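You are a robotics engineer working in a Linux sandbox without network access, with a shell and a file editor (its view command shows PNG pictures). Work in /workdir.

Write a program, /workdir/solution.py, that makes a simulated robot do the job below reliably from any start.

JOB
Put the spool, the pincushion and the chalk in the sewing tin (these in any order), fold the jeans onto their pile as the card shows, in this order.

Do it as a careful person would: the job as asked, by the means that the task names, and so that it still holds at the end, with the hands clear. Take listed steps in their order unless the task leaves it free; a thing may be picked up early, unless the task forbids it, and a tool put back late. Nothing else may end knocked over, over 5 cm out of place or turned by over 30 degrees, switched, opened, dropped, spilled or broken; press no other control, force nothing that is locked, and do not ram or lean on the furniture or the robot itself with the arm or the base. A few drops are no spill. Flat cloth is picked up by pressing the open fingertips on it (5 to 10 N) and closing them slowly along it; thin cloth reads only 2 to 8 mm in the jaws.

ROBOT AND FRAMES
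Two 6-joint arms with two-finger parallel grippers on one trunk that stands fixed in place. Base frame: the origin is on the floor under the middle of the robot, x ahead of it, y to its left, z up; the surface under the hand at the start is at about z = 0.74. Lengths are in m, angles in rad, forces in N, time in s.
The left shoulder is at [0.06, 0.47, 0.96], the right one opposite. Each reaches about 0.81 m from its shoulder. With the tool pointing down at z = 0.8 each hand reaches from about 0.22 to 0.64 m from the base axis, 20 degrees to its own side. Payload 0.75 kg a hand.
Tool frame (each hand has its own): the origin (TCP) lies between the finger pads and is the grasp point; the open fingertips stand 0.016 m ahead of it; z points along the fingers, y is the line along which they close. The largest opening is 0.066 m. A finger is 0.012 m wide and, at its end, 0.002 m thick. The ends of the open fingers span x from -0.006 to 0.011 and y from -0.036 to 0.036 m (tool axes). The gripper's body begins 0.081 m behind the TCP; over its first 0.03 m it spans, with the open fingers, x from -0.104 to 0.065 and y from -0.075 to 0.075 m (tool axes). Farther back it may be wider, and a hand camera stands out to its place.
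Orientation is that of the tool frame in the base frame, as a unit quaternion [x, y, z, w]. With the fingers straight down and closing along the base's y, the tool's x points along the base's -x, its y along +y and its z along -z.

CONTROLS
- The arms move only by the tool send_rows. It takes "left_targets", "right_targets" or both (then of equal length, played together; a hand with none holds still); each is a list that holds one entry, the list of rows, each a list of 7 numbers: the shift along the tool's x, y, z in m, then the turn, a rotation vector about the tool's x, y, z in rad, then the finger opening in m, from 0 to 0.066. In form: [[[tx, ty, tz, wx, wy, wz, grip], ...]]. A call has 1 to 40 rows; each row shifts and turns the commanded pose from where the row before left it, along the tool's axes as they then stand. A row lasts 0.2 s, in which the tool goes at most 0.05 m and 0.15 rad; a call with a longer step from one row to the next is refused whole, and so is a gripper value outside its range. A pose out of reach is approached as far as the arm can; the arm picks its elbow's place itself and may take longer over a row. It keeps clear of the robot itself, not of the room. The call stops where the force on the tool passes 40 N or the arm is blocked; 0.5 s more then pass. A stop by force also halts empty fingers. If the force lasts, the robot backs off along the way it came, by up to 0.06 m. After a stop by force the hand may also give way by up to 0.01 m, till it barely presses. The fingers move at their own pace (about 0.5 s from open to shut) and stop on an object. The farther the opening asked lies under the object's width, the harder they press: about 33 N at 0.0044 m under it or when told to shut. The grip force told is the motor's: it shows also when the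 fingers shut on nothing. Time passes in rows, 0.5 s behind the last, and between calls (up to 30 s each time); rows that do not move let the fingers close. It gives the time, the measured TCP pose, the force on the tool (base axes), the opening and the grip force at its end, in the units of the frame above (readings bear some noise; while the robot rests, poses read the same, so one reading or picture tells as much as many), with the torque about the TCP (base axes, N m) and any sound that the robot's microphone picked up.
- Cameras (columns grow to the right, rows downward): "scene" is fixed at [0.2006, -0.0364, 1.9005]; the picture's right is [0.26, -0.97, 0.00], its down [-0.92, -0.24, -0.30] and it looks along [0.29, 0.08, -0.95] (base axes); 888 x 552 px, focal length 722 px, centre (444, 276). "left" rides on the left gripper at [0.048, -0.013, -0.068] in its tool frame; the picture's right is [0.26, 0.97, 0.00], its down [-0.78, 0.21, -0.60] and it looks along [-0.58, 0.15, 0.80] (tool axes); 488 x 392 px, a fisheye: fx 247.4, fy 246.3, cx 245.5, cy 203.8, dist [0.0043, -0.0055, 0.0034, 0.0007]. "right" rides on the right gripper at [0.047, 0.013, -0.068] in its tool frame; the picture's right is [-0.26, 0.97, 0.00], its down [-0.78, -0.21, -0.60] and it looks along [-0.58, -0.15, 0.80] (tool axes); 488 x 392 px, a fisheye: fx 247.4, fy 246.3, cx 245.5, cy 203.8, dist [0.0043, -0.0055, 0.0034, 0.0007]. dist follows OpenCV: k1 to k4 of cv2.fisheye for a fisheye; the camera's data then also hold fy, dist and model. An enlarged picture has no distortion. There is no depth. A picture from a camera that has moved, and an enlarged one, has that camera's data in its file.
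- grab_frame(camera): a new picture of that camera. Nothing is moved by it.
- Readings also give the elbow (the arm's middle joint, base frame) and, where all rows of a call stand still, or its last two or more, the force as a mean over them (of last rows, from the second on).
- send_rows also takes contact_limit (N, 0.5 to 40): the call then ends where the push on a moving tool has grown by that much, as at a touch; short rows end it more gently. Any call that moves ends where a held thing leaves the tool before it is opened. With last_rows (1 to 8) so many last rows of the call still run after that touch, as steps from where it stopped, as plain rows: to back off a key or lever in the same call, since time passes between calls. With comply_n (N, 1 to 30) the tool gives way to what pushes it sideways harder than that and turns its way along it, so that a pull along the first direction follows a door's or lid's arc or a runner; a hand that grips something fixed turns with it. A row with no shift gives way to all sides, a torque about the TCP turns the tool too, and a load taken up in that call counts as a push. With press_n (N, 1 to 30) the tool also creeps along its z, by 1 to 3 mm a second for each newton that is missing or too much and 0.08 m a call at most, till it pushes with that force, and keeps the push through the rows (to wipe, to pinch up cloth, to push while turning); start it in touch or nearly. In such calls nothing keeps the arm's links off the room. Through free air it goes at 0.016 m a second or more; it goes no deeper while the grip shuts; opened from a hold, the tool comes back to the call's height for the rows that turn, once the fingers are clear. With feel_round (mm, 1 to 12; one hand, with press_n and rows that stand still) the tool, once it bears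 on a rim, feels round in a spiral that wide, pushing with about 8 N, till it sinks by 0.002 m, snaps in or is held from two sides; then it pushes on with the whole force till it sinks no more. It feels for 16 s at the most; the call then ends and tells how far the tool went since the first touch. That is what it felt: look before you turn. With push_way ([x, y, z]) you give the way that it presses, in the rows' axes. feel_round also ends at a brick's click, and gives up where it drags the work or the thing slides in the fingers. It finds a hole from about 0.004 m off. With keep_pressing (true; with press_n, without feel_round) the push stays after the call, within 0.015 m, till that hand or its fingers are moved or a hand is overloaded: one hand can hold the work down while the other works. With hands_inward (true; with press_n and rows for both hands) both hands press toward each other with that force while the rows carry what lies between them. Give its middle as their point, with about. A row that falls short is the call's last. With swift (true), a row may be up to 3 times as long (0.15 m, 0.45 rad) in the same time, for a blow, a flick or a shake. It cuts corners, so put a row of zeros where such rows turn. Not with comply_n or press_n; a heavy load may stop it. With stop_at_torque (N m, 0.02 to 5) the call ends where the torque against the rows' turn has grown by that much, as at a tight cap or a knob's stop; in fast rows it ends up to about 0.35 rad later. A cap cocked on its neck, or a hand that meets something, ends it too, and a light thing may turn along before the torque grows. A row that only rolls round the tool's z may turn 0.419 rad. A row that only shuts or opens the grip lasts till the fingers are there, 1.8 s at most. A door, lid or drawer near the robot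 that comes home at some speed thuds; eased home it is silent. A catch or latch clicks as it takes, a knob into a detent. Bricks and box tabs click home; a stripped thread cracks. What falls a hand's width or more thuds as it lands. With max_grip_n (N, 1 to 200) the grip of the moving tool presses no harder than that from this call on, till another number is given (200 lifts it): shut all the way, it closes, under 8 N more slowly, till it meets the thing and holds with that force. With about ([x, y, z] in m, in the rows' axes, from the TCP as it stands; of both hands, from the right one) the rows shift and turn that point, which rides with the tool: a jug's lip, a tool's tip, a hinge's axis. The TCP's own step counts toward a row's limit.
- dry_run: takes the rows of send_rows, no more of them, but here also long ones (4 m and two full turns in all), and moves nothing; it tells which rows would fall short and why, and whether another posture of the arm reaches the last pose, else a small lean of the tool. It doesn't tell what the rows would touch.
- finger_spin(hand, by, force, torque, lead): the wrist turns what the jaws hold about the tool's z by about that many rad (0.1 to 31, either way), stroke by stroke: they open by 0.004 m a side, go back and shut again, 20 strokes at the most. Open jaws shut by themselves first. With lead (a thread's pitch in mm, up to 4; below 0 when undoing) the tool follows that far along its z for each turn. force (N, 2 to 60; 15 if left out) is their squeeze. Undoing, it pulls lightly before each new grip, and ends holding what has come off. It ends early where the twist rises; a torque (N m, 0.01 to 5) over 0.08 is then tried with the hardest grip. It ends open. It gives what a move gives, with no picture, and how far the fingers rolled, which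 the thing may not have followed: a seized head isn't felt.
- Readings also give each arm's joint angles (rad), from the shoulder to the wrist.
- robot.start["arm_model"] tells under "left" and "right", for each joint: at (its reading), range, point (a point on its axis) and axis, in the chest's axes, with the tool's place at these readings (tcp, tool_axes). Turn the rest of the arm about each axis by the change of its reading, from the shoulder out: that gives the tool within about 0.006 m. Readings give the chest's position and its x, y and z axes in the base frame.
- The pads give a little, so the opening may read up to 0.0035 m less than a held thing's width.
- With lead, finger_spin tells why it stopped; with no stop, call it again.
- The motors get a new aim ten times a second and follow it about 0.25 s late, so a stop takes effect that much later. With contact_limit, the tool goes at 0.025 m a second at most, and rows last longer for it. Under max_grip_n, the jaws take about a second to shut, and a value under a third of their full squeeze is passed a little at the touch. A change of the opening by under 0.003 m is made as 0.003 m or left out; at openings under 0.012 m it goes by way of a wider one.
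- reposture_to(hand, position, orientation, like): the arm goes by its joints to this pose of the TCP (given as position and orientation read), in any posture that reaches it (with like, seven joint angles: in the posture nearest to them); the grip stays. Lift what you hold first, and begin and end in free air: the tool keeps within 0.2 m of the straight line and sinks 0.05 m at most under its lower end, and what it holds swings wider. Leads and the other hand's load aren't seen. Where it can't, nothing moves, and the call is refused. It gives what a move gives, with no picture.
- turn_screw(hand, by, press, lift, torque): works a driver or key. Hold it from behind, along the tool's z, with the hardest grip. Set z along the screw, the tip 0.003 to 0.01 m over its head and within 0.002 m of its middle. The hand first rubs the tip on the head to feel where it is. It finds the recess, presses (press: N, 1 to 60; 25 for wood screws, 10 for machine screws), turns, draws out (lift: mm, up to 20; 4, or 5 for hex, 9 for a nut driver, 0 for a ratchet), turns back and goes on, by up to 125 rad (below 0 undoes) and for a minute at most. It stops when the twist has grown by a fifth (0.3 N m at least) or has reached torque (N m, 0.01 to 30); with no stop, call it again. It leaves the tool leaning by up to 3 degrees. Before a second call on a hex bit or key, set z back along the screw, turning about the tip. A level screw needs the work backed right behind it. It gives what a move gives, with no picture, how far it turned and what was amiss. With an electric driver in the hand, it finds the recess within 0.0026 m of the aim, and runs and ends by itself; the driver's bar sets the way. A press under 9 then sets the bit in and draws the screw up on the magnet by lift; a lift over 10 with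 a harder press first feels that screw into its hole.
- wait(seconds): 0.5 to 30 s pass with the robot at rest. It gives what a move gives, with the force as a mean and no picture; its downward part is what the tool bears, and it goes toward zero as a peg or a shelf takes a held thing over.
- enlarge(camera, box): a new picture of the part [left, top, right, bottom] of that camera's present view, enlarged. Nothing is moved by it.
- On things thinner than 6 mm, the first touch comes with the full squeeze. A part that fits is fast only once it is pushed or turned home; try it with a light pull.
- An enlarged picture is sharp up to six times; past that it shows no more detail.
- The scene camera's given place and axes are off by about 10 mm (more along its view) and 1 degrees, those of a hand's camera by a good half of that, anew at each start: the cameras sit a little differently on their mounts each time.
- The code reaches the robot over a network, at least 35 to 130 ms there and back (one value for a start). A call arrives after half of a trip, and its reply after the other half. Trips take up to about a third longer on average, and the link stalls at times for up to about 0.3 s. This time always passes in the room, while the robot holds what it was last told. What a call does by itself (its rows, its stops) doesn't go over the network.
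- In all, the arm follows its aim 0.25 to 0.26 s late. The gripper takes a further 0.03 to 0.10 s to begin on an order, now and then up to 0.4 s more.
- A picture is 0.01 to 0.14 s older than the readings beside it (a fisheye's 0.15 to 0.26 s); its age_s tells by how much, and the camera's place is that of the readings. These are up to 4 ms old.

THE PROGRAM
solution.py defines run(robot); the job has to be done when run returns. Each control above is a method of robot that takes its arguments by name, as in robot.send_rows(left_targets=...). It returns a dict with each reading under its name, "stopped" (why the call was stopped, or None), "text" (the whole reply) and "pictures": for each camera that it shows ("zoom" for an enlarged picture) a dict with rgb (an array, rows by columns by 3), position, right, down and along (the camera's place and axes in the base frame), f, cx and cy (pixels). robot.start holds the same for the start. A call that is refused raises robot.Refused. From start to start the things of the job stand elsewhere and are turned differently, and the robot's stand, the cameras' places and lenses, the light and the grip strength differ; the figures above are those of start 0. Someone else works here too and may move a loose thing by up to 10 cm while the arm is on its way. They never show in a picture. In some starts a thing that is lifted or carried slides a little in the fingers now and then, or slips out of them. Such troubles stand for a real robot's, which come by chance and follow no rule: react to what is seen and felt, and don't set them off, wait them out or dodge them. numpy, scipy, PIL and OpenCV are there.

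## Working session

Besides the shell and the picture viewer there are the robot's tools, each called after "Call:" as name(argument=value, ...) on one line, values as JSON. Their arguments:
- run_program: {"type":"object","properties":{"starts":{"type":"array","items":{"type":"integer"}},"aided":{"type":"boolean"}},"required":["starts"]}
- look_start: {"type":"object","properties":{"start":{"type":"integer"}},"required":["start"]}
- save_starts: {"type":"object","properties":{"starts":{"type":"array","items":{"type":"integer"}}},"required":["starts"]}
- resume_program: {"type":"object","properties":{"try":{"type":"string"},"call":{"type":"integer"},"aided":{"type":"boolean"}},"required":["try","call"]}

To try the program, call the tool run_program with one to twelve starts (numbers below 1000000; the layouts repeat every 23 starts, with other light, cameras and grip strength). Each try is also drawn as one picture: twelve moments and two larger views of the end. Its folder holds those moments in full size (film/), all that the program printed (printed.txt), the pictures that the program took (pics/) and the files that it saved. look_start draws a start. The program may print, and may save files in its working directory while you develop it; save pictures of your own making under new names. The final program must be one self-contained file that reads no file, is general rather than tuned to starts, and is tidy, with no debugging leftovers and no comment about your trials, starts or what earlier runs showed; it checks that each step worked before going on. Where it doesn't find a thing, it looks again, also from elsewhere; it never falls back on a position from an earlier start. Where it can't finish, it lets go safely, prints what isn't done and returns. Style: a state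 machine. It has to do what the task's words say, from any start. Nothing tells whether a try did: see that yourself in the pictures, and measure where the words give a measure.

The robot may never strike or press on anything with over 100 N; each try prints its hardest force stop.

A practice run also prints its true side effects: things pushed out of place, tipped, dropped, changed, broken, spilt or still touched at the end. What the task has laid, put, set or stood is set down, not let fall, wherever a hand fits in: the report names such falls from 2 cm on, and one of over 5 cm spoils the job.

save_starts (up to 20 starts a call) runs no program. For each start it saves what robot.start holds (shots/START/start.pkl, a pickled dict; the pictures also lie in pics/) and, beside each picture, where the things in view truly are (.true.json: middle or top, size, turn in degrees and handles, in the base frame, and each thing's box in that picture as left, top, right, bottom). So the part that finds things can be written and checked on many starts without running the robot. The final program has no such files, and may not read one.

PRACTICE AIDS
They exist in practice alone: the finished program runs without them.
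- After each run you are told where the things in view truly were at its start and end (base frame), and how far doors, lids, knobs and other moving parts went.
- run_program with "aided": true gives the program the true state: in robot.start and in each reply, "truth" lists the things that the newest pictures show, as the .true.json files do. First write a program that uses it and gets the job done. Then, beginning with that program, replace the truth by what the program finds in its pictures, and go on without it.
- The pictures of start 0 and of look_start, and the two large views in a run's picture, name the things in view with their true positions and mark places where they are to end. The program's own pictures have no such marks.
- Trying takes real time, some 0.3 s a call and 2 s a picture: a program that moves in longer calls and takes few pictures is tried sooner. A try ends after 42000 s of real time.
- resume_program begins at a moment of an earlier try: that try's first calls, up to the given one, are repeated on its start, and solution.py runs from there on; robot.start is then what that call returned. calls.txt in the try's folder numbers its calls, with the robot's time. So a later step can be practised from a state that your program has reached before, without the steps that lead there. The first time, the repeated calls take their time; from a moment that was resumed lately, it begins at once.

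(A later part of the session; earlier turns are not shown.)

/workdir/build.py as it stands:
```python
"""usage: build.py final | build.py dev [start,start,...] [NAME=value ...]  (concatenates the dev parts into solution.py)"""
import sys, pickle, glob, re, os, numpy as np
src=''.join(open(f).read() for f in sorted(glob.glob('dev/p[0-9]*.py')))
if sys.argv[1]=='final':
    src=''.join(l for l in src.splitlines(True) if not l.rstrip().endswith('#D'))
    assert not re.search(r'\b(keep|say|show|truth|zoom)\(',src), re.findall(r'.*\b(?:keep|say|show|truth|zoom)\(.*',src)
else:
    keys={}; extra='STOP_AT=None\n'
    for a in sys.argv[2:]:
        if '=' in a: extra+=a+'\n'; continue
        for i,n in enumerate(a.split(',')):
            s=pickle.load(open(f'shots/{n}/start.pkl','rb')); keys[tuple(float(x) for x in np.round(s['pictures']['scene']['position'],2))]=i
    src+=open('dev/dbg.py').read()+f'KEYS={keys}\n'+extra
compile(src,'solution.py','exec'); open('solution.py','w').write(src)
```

```bash
cd /workdir && cat dev/p5_grasp.py; sed -n 1,300p dev/p6_job.py
```

```text
# ---------------------------------------------------------------- handling the small things

SQUEEZE = 12
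CARRYING = TABLE + 0.08
# Points of the open hand that come near the table, in the tool frame: fingers, camera and body.
HAND_POINTS = np.array([(x, y * side, z) for side in (-1, 1) for x, y, z in (
    (0.002, 0.036, 0.016), (0.002, 0.044, -0.005), (0.002, 0.052, -0.025), (0.06, 0.02, -0.06), (0.065, 0.075, -0.081))])


def distance_to(outline, point):
    """How far a point lies outside an outline; below zero inside it."""
    return -cv2.pointPolygonTest(np.float32(outline), (float(point[0]), float(point[1])), True)


def rectangle(frame, half):
    return frame.out(np.array([(-1, -1), (1, -1), (1, 1), (-1, 1)]) * half)


def crowding(tip, axes, obstacles):
    """By how much the open hand lacks room among the obstacles, each (outline, top)."""
    points = tip + (HAND_POINTS - TIP) @ axes.T
    return max([0.012 - distance_to(outline, point) for outline, top in obstacles
                for point in points if point[2] < top + 0.004] + [0.0])


def staging(arm, point, z=TABLE + 0.15):
    """A place between the shoulder and the point, from which the hand goes out to it past the card."""
    point = np.asarray(point)[:2]
    return at_height(point - direction(arm.outward(point)) * max(0.0, point[0] - 0.53), z)


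class Grasp:
    """A hold on a small thing with level jaws, leaned along the camera's heading as the reach needs."""

    def __init__(self, arm, thing, obstacles, least_lean=0):
        self.side, self.thing = arm.side, thing
        outward = arm.outward(thing.place)
        turns = range(-90, 91, 10) if thing.shape.is_round else wrap(thing.frame.yaw - outward + np.arange(0, 360, 90))
        choices = []
        for yaw in (outward + t for t in turns if abs(t) < 100 and thing.width_along(outward + t + 90) < 0.056):
            for lean in range(least_lean, 46, 2):
                tip, axes = self.pose(yaw, lean)
                if arm.reaches(tip + at_height(0.012 * direction(outward), 0.01), axes):
                    cost = lean + 0.15 * abs(yaw - outward) + 1000 * thing.width_along(yaw + 90)
                    choices.append((cost + 3000 * crowding(tip, axes, obstacles), yaw, lean))
                    break
        if not choices:
            raise Failed(f"the {thing.name} is out of the {arm.side} arm's reach")
        _, self.yaw, self.lean = min(choices)
        self.tip, self.axes = self.pose(self.yaw, self.lean)
        self.width, self.length = thing.width_along(self.yaw + 90), thing.width_along(self.yaw)
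        self.in_hand = None

    def pose(self, yaw, lean):
        """The hand's pose with its fingertips just off the ground and its pads on the thing."""
        thing = self.thing
        clearance = 0.004 if thing.ground < TABLE + 0.005 else 0.006
        ahead = (thing.shape.grip_height - clearance) * np.tan(np.radians(lean))
        return at_height(thing.place + ahead * direction(yaw), thing.ground + clearance), pointing_down(yaw, lean, yaw)

    def hover(self, height):
        return self.tip + at_height(-0.03 * direction(self.yaw), height), self.axes

    def tip_for(self, place, ground, yaw):
        """Where the fingertips are while the held thing rests at this place."""
        ahead = (self.tip[:2] - self.thing.place) @ direction(self.yaw)
        return at_height(place + ahead * direction(yaw), ground + self.tip[2] - self.thing.ground)

    def thing_at(self, place, yaw):
        return self.thing.carried(Frame(self.thing.place, self.yaw), Frame(place, yaw))

    def close(self, body):
        """Shut the fingers gently and note how the thing sits in them; tell whether it is there."""
        body.grip(self.side, 0.0, max_grip_n=SQUEEZE)
        self.tip, self.axes = body.pose(self.side)
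        points = np.c_[self.thing.outline(), self.thing.shape.points[:, 2] + self.thing.ground]
        middle = points.mean(0)
        self.in_hand = (middle + 1.25 * (points - middle) - self.tip) @ self.axes
        return self.holds(body)

    def look(self, body):
        """The hand's picture without the held thing."""
        view = body.look(self.side)
        tip, axes = body.pose(self.side)
        view.hide(tip + self.in_hand @ axes.T)
        return view

    def holds(self, body):
        return abs(body.width(self.side) - self.width) < 0.011


def lean_needed(arm, place):
    """How far the fingers must lean outward to touch the table at this place."""
    yaw = arm.outward(place)
    tip = at_height(place + 0.015 * direction(yaw), TABLE + 0.01)
    return next((lean for lean in range(0, 46, 2) if arm.reaches(tip, pointing_down(yaw, lean, yaw))), 46)


def free_stretch(tin, inside):
    """The near and the far end, along the tin's frame, of the longest stretch that is still free."""
    spans = sorted((x.min(), x.max()) for x in (tin.into(thing.outline())[:, 0] for thing in inside))
    ends = np.r_[-TIN_INSIDE[0], np.ravel(spans), TIN_INSIDE[0]].reshape(-1, 2)
    return max(ends, key=lambda stretch: stretch[1] - stretch[0])


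# ---------------------------------------------------------------- the job

class Job:
    """The state machine. Each state does one step, checks it and gives the state that comes next."""

    def __init__(self, robot):
        self.body = Body(robot)
        self.arms = self.body.arms
        self.tries = Counter()
        self.left_to_do = [*THINGS, "jeans"]
        self.seen = {}                  # the last sighting of the tin and of each small thing
        self.jeans = self.pile = None   # frames
        self.name = self.grasp = None   # the small thing in hand
        self.ends = None                # of the folded jeans: the one at the right, the one at the left
        self.bundle = self.size = self.hold = None

    def run(self):
        state = self.calibrate
        while state is not None:
            say(f"== {state.__name__} {self.name} t={self.body.reply['clock']:.0f}")  #D
            if state.__name__ == STOP_AT: return self.park()  #D
            state = state()

    def attempt(self, step, limit):
        """Count a try at a step; give the number of earlier ones."""
        self.tries[step] += 1
        if self.tries[step] > limit:
            raise Failed(f"could not {step}")
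        return self.tries[step] - 1

    # ------------------------------------------------ looking about

    def survey(self, shift=0.0):
        body, views = self.body, {side: [] for side in SIDES}
        body.move({side: (at_height(body.pose(side)[0], 0.99),) for side in SIDES})
        for tip, *stance in SURVEY:
            poses = {side: survey_pose(side, np.add(tip, (0, 0, shift)), *stance) for side in SIDES}
            for side, view in body.look_from(poses).items():
                views[side].append(view)
        return views

    def withdraw(self, *sides):
        """Lift the hands straight up, then take them to their own sides, out of each other's way."""
        body = self.body
        paths = {}
        for side in sides:
            tip = body.pose(side)[0]
            stops = [(at_height(tip, max(tip[2], TABLE + 0.13)),), (staging(self.arms[side], tip, TABLE + 0.2),),
                     (np.array([0.34, 0.44 * OUTWARD[side], 0.99]), pointing_down(), OPEN)]
            paths[side] = body.route(side, stops, step=0.044)
        body.follow(paths)

    def ground_at(self, view, pixel, height):
        """The level that a thing stands on, seen at this pixel so high above it."""
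        grounds = [(rectangle(self.pile, PILE_HALF), PILE_TOP), (self.jeans.out(SPREAD), TABLE + 0.008)]
        if "tin" in self.seen:
            grounds.append((rectangle(self.seen["tin"].frame, TIN_INSIDE), TIN_FLOOR))
        return next((z for outline, z in grounds if distance_to(outline, view.onto(pixel, z + height)) < 0), TABLE)

    def sight(self, name, views, farthest=0.6, known=None):
        """Note the best sighting of a thing in these views, and give it; None if they don't show it."""
        ground_at = (lambda *_: TABLE) if name == "tin" else self.ground_at
        found = [spot(view, name, ground_at, farthest, known) for view in views]
        found = [(s.fit - 0.5 * np.linalg.norm(at_height(s.place, TABLE) - view.place), s) for s, view in zip(found, views) if s]
        if not found:
            say('   no', name)  #D
            return None
        self.seen[name] = max(found, key=lambda pair: pair[0])[1]
        seen_truth(self.body, self.seen[name])  #D
        return self.seen[name]

    def search(self, name):
        """Find a thing that isn't where it was, by turns with the fixed camera and from all round."""
        self.seen.pop(name, None)
        self.withdraw(*SIDES)
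        while name not in self.seen:
            earlier = self.attempt(f"find the {name}", 8)
            if earlier % 2 == 0:
                view = self.body.look("scene")
                keep('search', view)  #D
                self.sight(name, [view], farthest=2.0)
            else:
                self.sight(name, sum(self.survey(0.01 * earlier).values(), []))
                self.withdraw(*SIDES)

    def in_tin(self, name):
        return name in self.seen and "tin" in self.seen and (np.abs(self.seen["tin"].frame.into(self.seen[name].place)) < TIN_INSIDE).all()

    def obstacles(self, but):
        others = [(cv2.convexHull(np.float32(s.outline()))[:, 0], s.ground + s.shape.height)
                  for name, s in self.seen.items() if name != but]
        return others + [(rectangle(self.pile, PILE_HALF), PILE_TOP), (self.jeans.out(SPREAD), TABLE + 0.009)]

    def calibrate(self):
        views = self.survey(0.02 * self.attempt("find the spread jeans", 3))
        self.jeans, share = calibrate_arms(list(self.arms.values()), views)
        dev_calibrated(self, views, share)  #D
        if share < 0.45:
            return self.calibrate
        self.body.scene_pose = calibrate_scene(View(self.body.robot.start["pictures"]["scene"]), self.jeans)
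        beyond_hems = Frame(self.jeans.out((-0.03, -0.22)), self.jeans.yaw)
        box = Footprint(views["right"], beyond_hems, (0.28, 0.21), [PILE_TOP - 0.01],
                        lambda local: local[..., 1] < 0.15).box(np.arange(-45, 45))
        if box is None:
            return self.calibrate
        self.pile = box[0]
        pile_truth(self, box[1])  #D
        for name in ("tin", *THINGS):
            self.sight(name, views["left"] + views["right"])
        self.withdraw(*SIDES)
        return self.check_tin

    # ------------------------------------------------ the sewing things

    def hand_for(self, name):
        place = self.seen[name].place
        return "left" if lean_needed(self.arms["left"], place) <= max(30, lean_needed(self.arms["right"], place)) else "right"

    def choose_thing(self):
        waiting = [name for name in THINGS if name in self.left_to_do]
        for name in waiting:
            if name not in self.seen:
                self.search(name)
        shoulder = self.arms["left"].shoulder[:2]
        self.name = min(waiting, key=lambda name: np.linalg.norm(self.seen[name].place - shoulder))
        return self.check_tin if self.in_tin(self.name) else self.approach_thing

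    def handover_place(self):
        """The place on the bare table between the legs that both arms reach best."""
        places = self.jeans.out([(0.0, v) for v in np.arange(0.12, 0.33, 0.02)])
        return min(places, key=lambda place: max(lean_needed(self.arms["left"], place) + 6, lean_needed(self.arms["right"], place)))

    def plan_grasp(self):
        side = self.hand_for(self.name)
        least_lean = lean_needed(self.arms[side], self.handover_place()) if side == "right" else 0
        return Grasp(self.arms[side], self.seen[self.name], self.obstacles(but=self.name), least_lean)

    def approach_thing(self):
        """Hover over the thing until a fresh look finds it where the hand is set to take it."""
        body, name = self.body, self.name
        earlier = self.attempt(f"take hold of the {name}", 16)
        grasp = self.plan_grasp()
        side, (tip, axes) = grasp.side, grasp.hover(0.075 + 0.01 * (earlier // 2 % 3))
        other = SIDES[side == "left"]
        if abs(body.pose(other)[0][1]) < 0.3:
            self.withdraw(other)
        if np.linalg.norm(body.pose(side)[0] - tip) > 0.15:
            body.move({side: (staging(self.arms[side], tip), axes, OPEN)}, step=0.044)
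        view = body.look_from({side: (tip, axes)})[side]
        keep('hover', view); show(body, 'hover', [side])  #D
        if not self.sight(name, [view]):
            self.search(name)
            return self.choose_thing
        self.grasp = self.plan_grasp()
        if self.in_tin(name):
            return self.check_tin
        steady = self.grasp.side == side and np.linalg.norm(self.grasp.tip - grasp.tip) < 0.02
        return self.take_thing if steady and abs(self.grasp.yaw - grasp.yaw) < 25 else self.approach_thing

    def take_thing(self):
        body, grasp, side = self.body, self.grasp, self.grasp.side
        over = grasp.tip + (grasp.thing.shape.height + 0.012) * UP
        body.move({side: (over, grasp.axes, OPEN)}, step=0.025)
        body.settle(side, over, grasp.axes)
        blocked = body.move({side: (grasp.tip, grasp.axes)}, step=0.015) or body.pose(side)[0][2] > grasp.tip[2] + 0.008
        show(body, 'down', [side]); say('   aim', grasp.tip, 'yaw', round(grasp.yaw), 'lean', grasp.lean, 'width', round(grasp.width, 3), 'blocked', blocked)  #D
        if not blocked:
            body.settle(side, grasp.tip, grasp.axes)
            show(body, 'settled', [side]); keep('down', body.look(side))  #D
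            if grasp.close(body):
                show(body, 'shut', [side]); seen_truth(body, grasp.thing)  #D
                return self.stow_thing if side == "left" else self.pass_thing
            body.grip(side, OPEN)
        body.move({side: (at_height(body.pose(side)[0], over[2] + 0.02),)}, step=0.025)
        return self.approach_thing

    def carry(self, place, axes, z=CARRYING):
        """Lift the held thing and bring it over this place; tell whether it is still held."""
        body, side = self.body, self.grasp.side
        start = body.pose(side)[0]
        lift = max(CARRYING, self.grasp.tip[2] + 0.03)
        stops = [(at_height(start, lift),), (staging(self.arms[side], start, lift),), (at_height(place, max(z, lift)), axes)]
        path = body.route(side, stops, step=0.03)
        stopped = body.follow({side: path + path[-1:] * 2})
        show(body, 'carried', [side])  #D
        return not stopped and self.grasp.holds(body)

    def set_down(self, entry, tip, axes, slack):
        """Lower the held thing at `entry`, shift it to `tip` and let go once it rests there.

        Tell whether it did: it is kept if it meets something more than `slack` above its place.
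        """
        body, side = self.body, self.grasp.side
        for goal in (entry + 0.05 * UP, entry + 0.012 * UP, tip + 0.012 * UP):
            if np.linalg.norm(goal - body.pose(side)[0]) > 0.007:
                if body.move({side: (goal, axes)}, step=0.015) or not self.grasp.holds(body):
                    return False
                body.settle(side, at_height(goal, body.pose(side)[0][2]), axes)
            show(body, 'lowered', [side])  #D
        body.follow({side: body.line(side, rows=10)}, press_n=6, push_way=[float(x) for x in -axes[2]])
        show(body, 'touched', [side]); say('   aim', tip); keep('touched', body.look(side)); say('   true', body.robot.known[self.name] if body.robot.known else '')  #D
        if body.pose(side)[0][2] > tip[2] + slack or not self.grasp.holds(body):
            return False
        self.release()
        return True

    def release(self):
        body, side = self.body, self.grasp.side
        body.grip(side, min(OPEN, body.width(side) + 0.014))
        tip, axes = body.pose(side)
        body.follow({side: body.route(side, [(tip - 0.03 * axes[:, 2],), (at_height(tip - 0.03 * axes[:, 2], CARRYING),)], step=0.02)})

    def after_mishap(self, again):
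        """Where a carried thing didn't get down: the same step again, or a search if it is gone."""
        if self.grasp.holds(self.body):
            return again
        self.search(self.name)
        return self.choose_thing

    def pass_thing(self):
        """Set the thing down where the left hand can take it."""
        grasp = self.grasp
        self.attempt(f"pass the {self.name} to the left hand", 5)
        place = self.handover_place()
        yaw = self.arms["right"].outward(place)
        tip, axes = grasp.tip_for(place, TABLE, yaw), pointing_down(yaw, grasp.lean, yaw)
        if not (self.carry(tip, axes) and self.set_down(tip, tip, axes, slack=0.03)):
            return self.after_mishap(self.pass_thing)
        self.seen[self.name] = grasp.thing_at(place, yaw)
        return self.approach_thing

    def tin_frame(self):
        """The tin's frame, heading along its length away from the robot."""
        frame = self.seen["tin"].frame
        return Frame(frame.origin, wrap(frame.yaw + 30, 180) - 30)

    def sight_tin(self, views, **options):
        """Look for the tin; if it is seen elsewhere than before, what is in it has gone along."""
        before, inside = self.tin_frame(), [name for name in THINGS if self.in_tin(name)]
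        found = self.sight("tin", views, **options)
        for name in inside:
            self.seen[name] = self.seen[name].carried(before, self.tin_frame())
        return found

    def stow_thing(self):
        """Bring the thing over the tin, see that this hasn't moved and set the thing down in it.

        It goes down where there is room to spare. If more are to come, it is then moved up to the far end.
        """
        grasp, tin, known = self.grasp, self.tin_frame(), self.seen["tin"]
        self.attempt(f"bring the {self.name} over the tin", 12)
        lean = min(grasp.lean, max(26, grasp.lean - 12))
        axes = pointing_down(tin.yaw, lean, tin.yaw)
        lookout = tin.out((0.04 * (self.tries["see the tin"] % 3) - 0.035 - 0.001 * lean, 0.0))
        if not self.carry(lookout, axes, CARRYING + 0.02):
            return self.after_mishap(self.stow_thing)
        view = grasp.look(self.body)
        keep('tin', view)  #D
        found = self.sight_tin([view], known=known) or self.sight_tin([self.body.look("scene")], farthest=2.0)
        if found is None:
            self.attempt("see the tin", 6)
        if found is not known:
            return self.stow_thing
        earlier = self.attempt(f"put the {self.name} in the tin", 6)
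        stowed = [self.seen[name] for name in THINGS if name not in self.left_to_do]
        near, far = free_stretch(tin, stowed) + np.array([0.5, -0.5]) * grasp.length
        entry = max(far - 0.025, (near + far) / 2) + (0.0, -0.008, 0.008)[earlier % 3]
        end = max(entry, far - 0.003) if len(stowed) < len(THINGS) - 1 else entry
        say('   slot', round(near, 3), round(entry, 3), round(end, 3), round(far, 3), [(s.name, tin.into(s.place)) for s in stowed])  #D
        tips = [grasp.tip_for(tin.out((along, 0.0)), TIN_FLOOR, tin.yaw) for along in (entry, end)]
        if not self.set_down(*tips, axes, slack=0.006 + 0.006 * earlier):
            return self.after_mishap(self.stow_thing)
        self.seen[self.name] = grasp.thing_at(tin.out((end, 0.0)), tin.yaw)
        return self.check_tin

    def check_tin(self):
        """Look into the tin from above and note which of the things are in it."""
        self.attempt("get all three things into the tin", 14)
        if "tin" not in self.seen:
            self.search("tin")
        tin = self.tin_frame()
        views = [self.body.look_from({"left": self.body.above("left", tin.out(aim), 0.25, tin.yaw)})["left"]
                 for aim in ((-0.01, -0.05), (0.03, 0.0))]
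        for v in views: keep('check', v)  #D
        if not self.sight_tin(views[1:]):
            del self.seen["tin"]
        if "tin" not in self.seen or np.linalg.norm(self.seen["tin"].place - tin.origin) > 0.03:
            return self.check_tin
        for name in THINGS:
            if not self.sight(name, views, farthest=0.35) and self.in_tin(name):
                say('   covers', name, [covers_tin_floor(view, self.seen[name].place) for view in views])  #D
                if not any(covers_tin_floor(view, self.seen[name].place) for view in views):
                    del self.seen[name]
        self.left_to_do = [name for name in THINGS if not self.in_tin(name)] + ["jeans"]
        return self.choose_thing if len(self.left_to_do) > 1 else self.find_jeans

    # ------------------------------------------------ folding
```

```bash
cd /workdir && sed -n 300,605p dev/p6_job.py; cat dev/dbg.py
```

```text
    def look_down(self, places, height=0.24, yaw=None):
        """A picture from above {side: place} with each of these hands."""
        yaw = self.jeans.yaw if yaw is None else yaw
        return self.body.look_from({side: self.body.above(side, place, height, yaw) for side, place in places.items()})

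    def find_jeans(self):
        """See where the spread jeans lie now."""
        height = 0.26 + 0.02 * self.attempt("find the jeans spread out", 5)
        views = []
        for u in (-0.06, 0.08):
            views += self.look_down({"left": self.jeans.out((u, 0.55)), "right": self.jeans.out((u, 0.1))}, height).values()
        jeans, share = find_spread(views, self.jeans)
        say('   spread', self.jeans.into(jeans.origin), round(jeans.yaw - self.jeans.yaw, 1), round(share, 2)); [keep('spread', v) for v in views]  #D
        if share < 0.6:
            return self.find_jeans
        self.jeans = jeans
        return self.fold_legs

    def fold_legs(self):
        """Take the far leg at hip and hem and lay it on the near one."""
        body, jeans = self.body, self.jeans
        press = 6 + 2 * self.attempt("lay one leg on the other", 3)
        holds = [Pinch(self.arms["left"], jeans.out((outer_edge(0.55), 0.55)), jeans.yaw + 195, 90, 0.028, 3, 0.008),
                 Pinch(self.arms["right"], jeans.out((outer_edge(0.03), 0.03)), jeans.yaw + 180, -90, 0.025, 3, 0.008)]
        if pinch(body, holds, press):
            body.follow({hold.side: self.raise_leg(hold) for hold in holds})
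        show(body, 'Lapex'); truth(body, 'Lapex', jeans)  #D
        if not has_cloth(body, holds):
            put_back(body, holds)
            return self.find_jeans
        body.follow({hold.side: self.lower_leg(hold) for hold in holds})
        show(body, 'Ldown', J=jeans)  #D
        let_go(body, {side: direction(jeans.yaw + 180) for side in SIDES})
        return self.check_legs

    def check_legs(self):
        """See that the far leg has left its place, at the hip and at the hem."""
        jeans = self.jeans
        views = self.look_down({"left": jeans.out((0.02, 0.53)), "right": jeans.out((0.02, 0.1))})
        for side, v in (("left", 0.52), ("right", 0.08)):
            places = jeans.out(np.mgrid[0.07:0.16:0.01, v - 0.07:v + 0.07:0.01].reshape(2, -1).T)
            keep('legs', views[side]); say('   far leg', side, denim_share([views[side]], places))  #D
            if denim_share([views[side]], places) > 0.2:
                return self.find_jeans
        self.ends = jeans.out((-0.135, 0.0)), jeans.out((-0.063, LENGTH))
        return self.find_ends

    def raise_leg(self, hold):
        """The path from the far leg's outer seam to above the jeans' centre line."""
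        u, v = self.jeans.into(hold.held)
        top = 0.75 if hold.side == "left" else 0.62
        profile = [(share, TABLE + 0.008 + rise * u) for share, rise in ((0.2, 0.38), (0.55, top), (1, top))]
        axes = pointing_down(self.jeans.yaw - 90 * OUTWARD[hold.side])
        path = arc(self.body, hold.side, self.jeans.out((0.03 * u, v)), profile, axes, rows=6)
        return path + path[-1:]

    def lower_leg(self, hold):
        """The path on to the near leg's outer seam, where the hand's camera now sees it."""
        u, v = self.jeans.into(hold.held)
        at_hip = hold.side == "left"
        view = self.body.look(hold.side)
        shift = near_seam_shift(view, self.jeans, v)
        end = self.jeans.out((shift - u + (0.004 if at_hip else -0.010), v + (0.003 if at_hip else -0.003)))
        end[0] = max(end[0], NEAREST)
        keep('Lapex' + hold.side[0], view); say('   shift', hold.side, round(shift, 4), 'held', u, v, 'aim', self.jeans.into(end))  #D
        twist = 15 * at_hip + hold.twist * np.clip((end[0] - NEAREST - 0.008) / 0.04, 0, 1)
        profile = [(0.4, TABLE + 0.008 + (0.55 if at_hip else 0.44) * u), (0.75, TABLE + 0.008 + 0.28 * u), (1, TABLE + 0.02)]
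        return arc(self.body, hold.side, end, profile, pointing_down(self.jeans.yaw - 90 * OUTWARD[hold.side] - twist), rows=6)

    def see_end(self, view, place, outward):
        """The middle of the end of the folded jeans near this place, and whether that is sure.

        If it isn't, the place given is the one to look at next.
        """
        frame = Frame(place, outward)
        end = Footprint([view], frame, (0.09, 0.13), [TABLE + 0.01], lambda local: local[..., 0] < -0.02).end()
        keep('end', view); say('   end', outward > 0, 'expected', place, 'found', end and (frame.into(end[0]), round(end[1] - outward, 1), round(end[2], 3)))  #D
        if end is None:
            return frame.out((-0.08, 0.0)), False
        return end[0], abs(frame.into(end[0])[0]) < 0.07

    def find_ends(self):
        """See where the two ends of the folded jeans lie; their distance tells what to do next."""
        self.attempt("see both ends of the jeans", 16)
        views = self.look_down({"right": self.ends[0], "left": self.ends[1]})
        (right, right_sure), (left, left_sure) = (self.see_end(views[side], place, self.jeans.yaw + 90 * OUTWARD[side])
                                                  for side, place in zip(("right", "left"), self.ends))
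        self.ends = right, left
        length = (left - right) @ self.jeans.axes[:, 1]
        say('   length', round(length, 3)); zoom(self.body, 'ends', at_height((left + right) / 2, 0.76), 0.1 + length * 0.45); truth(self.body, 'ends', self.jeans)  #D
        if not (right_sure and left_sure):
            return self.find_ends
        if length > 0.56:
            return self.fold_hems
        if length > 0.38:
            return self.fold_waist
        raise Failed("the jeans do not lie as they were folded")

    def room_at_waist(self, waist):
        return distance_to(rectangle(self.seen["tin"].frame, TIN_INSIDE + 0.003), waist)

    def pull_for_reach(self, side, place, way):
        """How far the jeans must be drawn along `way` for this hand to reach a place on them nearly upright."""
        pulls = np.arange(0.0, 0.16, 0.005)
        return next((pull for pull in pulls if lean_needed(self.arms[side], place + pull * way) <= 10), pulls[-1])

    def fold_hems(self):
        """Fold the hems over to the middle. On the way, draw the jeans off the tin and into reach."""
        body, (hem, waist) = self.body, self.ends
        earlier = self.attempt("fold the hems over", 4)
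        strip = Frame(waist, heading(waist - hem) - heading((0.072, LENGTH)))
        along = strip.axes[:, 1]
        tilt = np.interp(distance_to(rectangle(self.pile, PILE_HALF), hem), (0.045, 0.075), (8, 16))
        hold = Pinch(self.arms["right"], hem, strip.yaw + 90, -90, 0.038 + 0.002 * earlier, tilt, 0.012)
        if pinch(body, [hold], 10):
            body.move({"right": (at_height(hold.held + 0.01 * along, TABLE + 0.06),)}, step=0.03)
        show(body, 'Hlift', ['right'])  #D
        if body.width("right") < (0.003 if earlier < 2 else 0.001):
            put_back(body, [hold])
            return self.find_ends
        landing = np.array([-0.05, -0.272 - (hold.held - hem) @ along])
        back = 0.0
        for _ in range(3):
            pull = max(0.066 - self.room_at_waist(strip.origin), self.pull_for_reach("right", strip.out(landing), -along))
            say('   pull', round(pull, 3), 'room', round(self.room_at_waist(strip.origin), 3))  #D
            if pull < 0.005 and back > 0:
                break
            back = min(0.09, back + max(pull, 0.0) + 0.006)
            body.follow({"right": body.line("right", at_height(hold.held - back * along, TABLE + 0.085), step=0.02),
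                         "left": body.line("left", *body.above("left", strip.origin, yaw=strip.yaw))})
            strip = Frame(self.see_end(body.look("left"), strip.origin, strip.yaw + 90)[0], strip.yaw)
        body.move({"right": (at_height(hold.held + (0.068 - back) * along, TABLE + 0.12), pointing_down(strip.yaw))}, step=0.03)
        profile = [(0.3, TABLE + 0.125), (0.55, TABLE + 0.095), (0.8, TABLE + 0.055), (1, TABLE + 0.028)]
        body.follow({"right": arc(body, "right", strip.out(landing), profile, pointing_down(strip.yaw))})
        show(body, 'Hdown', ['right'], strip); say('   aim', landing)  #D
        let_go(body, {"right": along})
        self.ends = strip.out((-0.057, -0.465)), strip.origin
        return self.find_ends

    def fold_waist(self):
        """Fold the waistband over until it is flush with the fold at the other end."""
        body, (fold, waist) = self.body, self.ends
        earlier = self.attempt("fold the waistband over", 4)
        strip = Frame(fold, heading(waist - fold) - heading((0.057, 0.468)))
        along = strip.axes[:, 1]
        tilt, depth = ((24, 0.040), (27, 0.036), (22, 0.044), (25, 0.040))[earlier]
        tilt = np.interp(self.room_at_waist(waist), (0.035, 0.06), (16, tilt))
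        hold = Pinch(self.arms["left"], waist, strip.yaw - 90, 90, depth, tilt, 0.012, most_sink=0.007)
        if pinch(body, [hold], 9):
            body.move({"left": (at_height(hold.held - 0.015 * along, TABLE + 0.07),)}, step=0.03)
        show(body, 'Wlift', ['left']); say('   room', self.room_at_waist(waist), 'tilt', tilt); keep('Wlift', body.look('left'))  #D
        if not (0.0035 < body.width("left") < 0.008 or earlier == 3 and has_cloth(body, [hold])):
            put_back(body, [hold])
            return self.find_ends
        landing = np.array([0.05, (waist - hold.held) @ along - 0.02])
        pull = self.pull_for_reach("left", strip.out(landing), along)
        stops = [(at_height(hold.held + (pull - 0.025 if pull else -0.05) * along, TABLE + 0.125),),
                 (at_height(hold.held + (pull - 0.1 if pull else -0.125) * along, TABLE + 0.175), pointing_down(strip.yaw))]
        watch = body.line("right", *body.above("right", fold + (pull - 0.01) * along, yaw=strip.yaw))
        body.follow({"left": body.route("left", stops, step=0.03), "right": watch + watch[-1:]})
        strip = Frame(self.see_end(body.look("right"), fold + pull * along, strip.yaw - 90)[0], strip.yaw)
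        show(body, 'Wtop', ['left']); say('   pull', pull); zoom(body, 'Wtop', at_height(strip.out((0, 0.2)), 0.78), 0.3)  #D
        profile = [(0.35, TABLE + 0.175), (0.6, TABLE + 0.125), (0.82, TABLE + 0.07), (1, TABLE + 0.037)]
        body.follow({"left": arc(body, "left", strip.out(landing), profile, pointing_down(strip.yaw)),
                     "right": body.line("right", at_height(strip.out((0.0, -0.3)), TABLE + 0.2), pointing_down())})
        show(body, 'Wdown', ['left'], strip); say('   aim', landing)  #D
        let_go(body, {"left": -along}, rise=0.02)
        self.bundle = Frame(strip.out((0.025, 0.115)), strip.yaw - 90)
        return self.measure_bundle

    # ------------------------------------------------ onto the pile

    def measure_bundle(self):
        """Measure the folded jeans; their frame heads toward the waistband."""
        body, guess = self.body, self.bundle
        self.attempt("measure the folded jeans", 6)
        body.move({"left": body.above("left", guess.out((-0.125, 0.0)), yaw=guess.yaw + 90)})
        views = []
        for across in (0.105, -0.035):
            places = {"left": guess.out((-0.125, across)), "right": guess.out((0.125, across))}
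            views += self.look_down(places, yaw=guess.yaw + 90).values()
        levels = TABLE + np.array([0.008, 0.02, 0.032])
        box = Footprint(views, guess, (0.2, 0.15), levels, lambda local: np.abs(local).max(-1) < 0.08).box()
        if box is None:
            raise Failed("the folded jeans are not where they were laid")
        self.bundle, self.size = box
        [keep('bundle', v) for v in views]; say('   bundle', guess.into(self.bundle.origin), round(self.bundle.yaw - guess.yaw, 1), self.size); truth(body, 'bundle', self.bundle)  #D
        if self.size[0] > 0.3:
            self.ends = guess.out((0.115, -0.025)), guess.out((-0.35, 0.03))
            return self.find_ends
        if np.linalg.norm(self.bundle.origin - guess.origin) > 0.05:
            return self.measure_bundle
        self.withdraw("left")
        zoom(body, 'bundlez', at_height(self.bundle.origin, 0.76), 0.2)  #D
        return self.measure_pile

    def outline_at_pile(self, levels):
        """The denim at the pile's place, seen from above each of its corners."""
        aims = ((0.15, 0.09), (0.15, -0.09), (-0.05, -0.09), (-0.05, 0.09))
        views = [self.look_down({"right": self.pile.out(aim)}, 0.32, self.pile.yaw)["right"] for aim in aims]
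        [keep('pile', v) for v in views]  #D
        return Footprint(views, self.pile, (0.24, 0.21), levels, lambda local: np.abs(local).max(-1) < 0.08)

    def measure_pile(self):
        self.attempt("measure the pile", 6)
        box = self.outline_at_pile([PILE_TOP - 0.03, PILE_TOP - 0.008]).box(np.arange(-30, 30, 0.5))
        if box is None:
            raise Failed("the pile is not where it was")
        moved = np.linalg.norm(box[0].origin - self.pile.origin)
        self.pile = box[0]
        pile_truth(self, box[1])  #D
        return self.measure_pile if moved > 0.035 else self.take_bundle

    def take_bundle(self):
        """Pinch all layers at the waistband and lift the bundle till it hangs."""
        body, bundle = self.body, self.bundle
        earlier = self.attempt("take up the folded jeans", 4)
        tilt, depth = ((33, 0.043), (26, 0.05), (38, 0.042), (30, 0.047))[earlier]
        hold = Pinch(self.arms["right"], bundle.out((self.size[0] / 2, -0.002)), bundle.yaw + 180, -90, depth, tilt, 0.03)
        pinch(body, [hold], 10)
        if body.width("right") < (0.0115 if earlier < 3 else 0.006):
            put_back(body, [hold])
            return self.measure_bundle
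        self.hold = hold
        say('   held in bundle', bundle.into(hold.held), 'tip', bundle.into(body.pose('right')[0]), 'tail moved [0. 0.]')  #D
        lifting = [(at_height(hold.held + 0.03 * hold.way, TABLE + 0.1),),
                   (at_height(hold.held + 0.08 * hold.way, TABLE + 0.21), pointing_down(bundle.yaw + 90)),
                   (at_height(hold.held + 0.03 * hold.way, TABLE + 0.28),)]
        body.follow({"right": body.route("right", lifting, step=0.035)})
        show(body, 'Blift', ['right'])  #D
        if not has_cloth(body, [hold]):
            body.grip("right", OPEN)
            return self.measure_bundle
        return self.lay_bundle

    def lay_bundle(self):
        """Carry the hanging bundle to the pile, and drape it from the near edge to the far one."""
        body, pile = self.body, self.pile
        along, across = self.bundle.into(self.hold.held) + (0.007, 0.0)
        axes = pointing_down(pile.yaw + 90)
        carrying = [(at_height(pile.out((-0.09, 0.15)), PILE_TOP + 0.248), axes),
                    (at_height(pile.out((along - 0.193, across + 0.014)), PILE_TOP + 0.23), axes)]
        draping = [(at_height(pile.out((along - back, across + side)), PILE_TOP + rise), axes) for back, side, rise in DRAPE]
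        for stops, step in ((carrying, 0.035), (draping, 0.03)):
            if body.follow({"right": body.route("right", stops, step=step)}) or not has_cloth(body, [self.hold]):
                raise Failed("the folded jeans did not get onto the pile")
            if stops is carrying: show(body, 'Bover', ['right'], pile); zoom(body, 'Bover', at_height(pile.origin, 0.9), 0.25); truth(body, 'Bover', pile)  #D
        show(body, 'Bdown', ['right'], pile); say('   aim', along, across)  #D
        let_go(body, {"right": pile.axes[:, 0]}, 0.07, rise=0.05)
        return self.pat_waistband

    def pat_waistband(self):
        """Press down the waistband's free corner, where its layers gape."""
        body = self.body
        corner, axes = self.pile.out((0.095, -0.015)), pointing_down(self.pile.yaw)
        say('   before pat'); body.look('right'); truth(body, 'unpatted', self.pile)  #D
        stops = [(at_height(corner, PILE_TOP + height), axes, 0.03) for height in (0.1, 0.05)]
        body.follow({"right": body.route("right", stops, step=0.03)})
        body.follow({"right": body.line("right", rows=12)}, press_n=10)
        show(body, 'pat', ['right'], self.pile)  #D
        body.move({"right": (at_height(body.pose("right")[0], PILE_TOP + 0.12),)}, step=0.03)
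        return self.check_pile

    def check_pile(self):
        """See that the jeans keep within the pile's edges as the card asks."""
        box = self.outline_at_pile(PILE_TOP + np.array([0.008, 0.023, 0.038])).box([0])
        if box is None:
            raise Failed("the pile is not where it was")
        frame, size = box
        overhang = np.max(np.abs(self.pile.into(frame.origin)) + size / 2 - PILE_HALF)
        say('   final box', self.pile.into(frame.origin), size, 'overhang', overhang)  #D
        dev_final(self)  #D
        if overhang > EDGE_TOLERANCE:
            raise Failed(f"the jeans lie {1000 * overhang:.0f} mm over the pile's edge")
        self.left_to_do.remove("jeans")
        return self.park

    # ------------------------------------------------ the end

    def park(self):
        self.withdraw(*SIDES)

    def let_go_safely(self):
        """Lower whatever is held onto what lies under it, open the fingers and withdraw."""
        body = self.body
        for side in SIDES:
            if self.arms[side].grip == 0.0:
                down = [float(x) for x in -body.pose(side)[1][2]]
                for _ in range(4):
                    body.follow({side: body.line(side, rows=20)}, press_n=5, push_way=down)
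                body.grip(side, OPEN)
        self.park()


def run(robot):
    robot = Tap(robot)  #D
    job = Job(robot)
    try:
        job.run()
    except (Failed, robot.Refused) as trouble:
        say('FAILED', traceback.format_exc())  #D
        print(f"Stopped: {trouble}. Not done: {', '.join(job.left_to_do)}.")
        job.let_go_safely()
    except Exception: say('FAILED', traceback.format_exc())  #D
    finally: dev_end(job)  #D


import pickle, time, traceback
np.set_printoptions(precision=4, suppress=True, linewidth=170)
LOG = open('log.txt', 'w'); PICS = []
def say(*a): print(*a, file=LOG, flush=True)
class Tap:
    def __init__(s, robot): s.robot = robot; s.start = robot.start; s.Refused = robot.Refused; s.truth = robot.start.get('truth', []); s.t0 = time.time(); s.known = {t['name']: t for t in s.truth if 'centre' in t}; s.pile = None
    def __getattr__(s, name):
        def call(**kw):
            r = getattr(s.robot, name)(**kw)
            if 'truth' in r:
                s.truth = r['truth']; s.known.update({t['name']: t for t in s.truth if 'centre' in t})
                for t in s.truth:
                    if t['name'] == 'folded jeans' and t['centre'][2] > 0.77: s.pile = t
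            if name == 'send_rows':
                extra = [l[:220] for l in r['text'].split('\n') if l and not l.startswith(('stops so far', 'clock', 'left_', 'right_', 'chest', 'truth', 'left joints', 'right joints'))]
                if r['stopped'] or extra: say('      !', str(r['stopped'])[:150], extra)
            return r
        return call
def show(b, tag, sides=SIDES, J=None):
    for h in sides:
        p, R = b.pose(h); q = p if J is None else np.r_[J.into(p), p[2]]
        say(f"{tag:9s} t={b.reply['clock']:.1f}/{time.time()-b.robot.t0:.0f} {h[0]} {q} z={np.round(R[:,2],2)} F={b.reply[h+'_ft_force']} w={b.width(h)} g={b.reply[h+'_grip_force']}")
def truth(b, tag, J=None):
    for t in b.robot.truth:
        if t['name'] == 'blue jeans':
            c = np.array(t['own_corners'] + [t['neck'], t['centre']])
            if J is not None: c[:, :2] = J.into(c)
            c[:, 2] -= TABLE
            say(f'{tag:9s} JEANS', np.round(c * 1000).astype(int).tolist(), 'top', t['top_z'], 'open', t['lies_open'])
def keep(tag, v):
    PICS.append((tag, dict(rgb=v.rgb, place=v.place, axes=v.axes, focal=v.focal, centre=v.centre, fisheye=v.fisheye, clear=np.packbits(v.clear), joints=v.joints)))
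    return v
def zoom(b, tag, point, size=0.25):
    v = View(b.robot.start['pictures']['scene']) if not hasattr(b, 'sv') else b.sv
    if b.scene_pose is not None: v.place, v.axes = b.scene_pose
    c = v.project(np.array(point, float)); r = size / np.linalg.norm(v.place - point) * v.focal[0]
    box = [int(np.clip(c[0] - r, 0, 850)), int(np.clip(c[1] - r * .62, 0, 520)), int(np.clip(c[0] + r, 30, 888)), int(np.clip(c[1] + r * .62, 30, 552))]
    z = View(b.robot.enlarge(camera='scene', box=box)['pictures']['zoom']); z.place, z.axes = v.place, v.axes
    return keep(tag, z)
def dump(**extra): pickle.dump((PICS, extra), open('pics.pkl', 'wb'))
def variant(robot): return KEYS.get(tuple(np.round(robot.start['pictures']['scene']['position'], 2)), 0)
def dev_calibrated(job, views, share):
    for h in SIDES:
        for i, v in enumerate(views[h]): keep(f'cal{i}{h[0]}', v)
    say('calibrated', share, job.jeans.origin, job.jeans.yaw); truth(job.body, 'start', job.jeans)
def seen_truth(b, s):
    t = b.robot.known.get('sewing tin' if s.name == 'tin' else s.name)
    e = '' if t is None else f"err {np.round((s.place - t['centre'][:2]) * 1000)} dyaw {wrap(s.frame.yaw - t['yaw'] + 90 * (s.name == 'tin'), 180):.0f} true z {t['centre'][2]} tilt {t['tilt']}"
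    say(f'   saw {s.name} {np.round(s.place, 3)} yaw {s.frame.yaw:.0f} g {s.ground:.3f} fit {s.fit:.2f} shape {SHAPES[s.name].index(s.shape)}', e)
def pile_truth(job, size):
    t = job.body.robot.pile
    say('   pile', job.pile.origin, round(job.pile.yaw, 1), size, '' if t is None else ('true', np.round(job.pile.into(np.array(t['centre'])), 4), round(t['yaw'] + 90 - job.pile.yaw, 1)))
def dev_end(job):
    f = lambda F: None if F is None else (F.origin, F.yaw)
    say('END', job.left_to_do, dict(job.tries)); dump(J=f(job.jeans), P=f(job.pile), cal={h: (a.errors, a.mount) for h, a in job.arms.items()})
PAT = False
def dev_side(job, tag):
    b, P = job.body, job.pile
    b.move({'right': (at_height(P.out((0.0, 0.2)), 0.95), pointing_down(P.yaw - 90, 30, P.yaw - 90), OPEN)})
    keep(tag, b.look_from({'right': (at_height(P.out((0.0, 0.17)), 0.775), pointing_down(P.yaw - 90, 30, P.yaw - 90))})['right'])
    z = b.robot.enlarge(camera='right', box=[70, 170, 400, 392])['pictures']['zoom']; keep(tag + 'z', View(z))
    b.move({'right': (at_height(P.out((0.0, 0.2)), 0.95),)})
    b.move({'right': ([0.3, -0.7, 1.0], pointing_down(-40))}); zoom(b, tag + 's', at_height(P.origin, 0.8), 0.2); truth(b, tag, P)
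def dev_final(job):
    b, P = job.body, job.pile
    b.move({'right': ([0.3, -0.7, 1.0], pointing_down(-40))}); zoom(b, 'finals', at_height(P.origin, 0.8), 0.22); truth(b, 'final', P)
    if not PAT: return
    for spot_ in ((0.1, -0.015), (0.1, 0.03), (0.1, 0.07), (-0.1, 0.06), (-0.1, 0.0), (-0.1, -0.06), (0.0, 0.0)):
        p = P.out(spot_)
        b.move({'right': (at_height(p, PILE_TOP + 0.09), pointing_down(P.yaw), 0.03)})
        b.move({'right': (at_height(p, PILE_TOP + 0.055), pointing_down(P.yaw), 0.03)})
        b.follow({'right': b.line('right', rows=8)}, press_n=2); z1 = b.pose('right')[0][2]
        b.follow({'right': b.line('right', rows=10)}, press_n=12); z2 = b.pose('right')[0][2]
        say('   pat', spot_, round((z1 - PILE_TOP) * 1000), round((z2 - PILE_TOP) * 1000), b.reply['right_ft_force'])
        b.move({'right': (at_height(p, PILE_TOP + 0.12),)}); b.look('right'); truth(b, 'pat', P)
    dev_side(job, 'patted')
```

```bash
cd /workdir && python3 build.py dev
```

```text
(no output)
```

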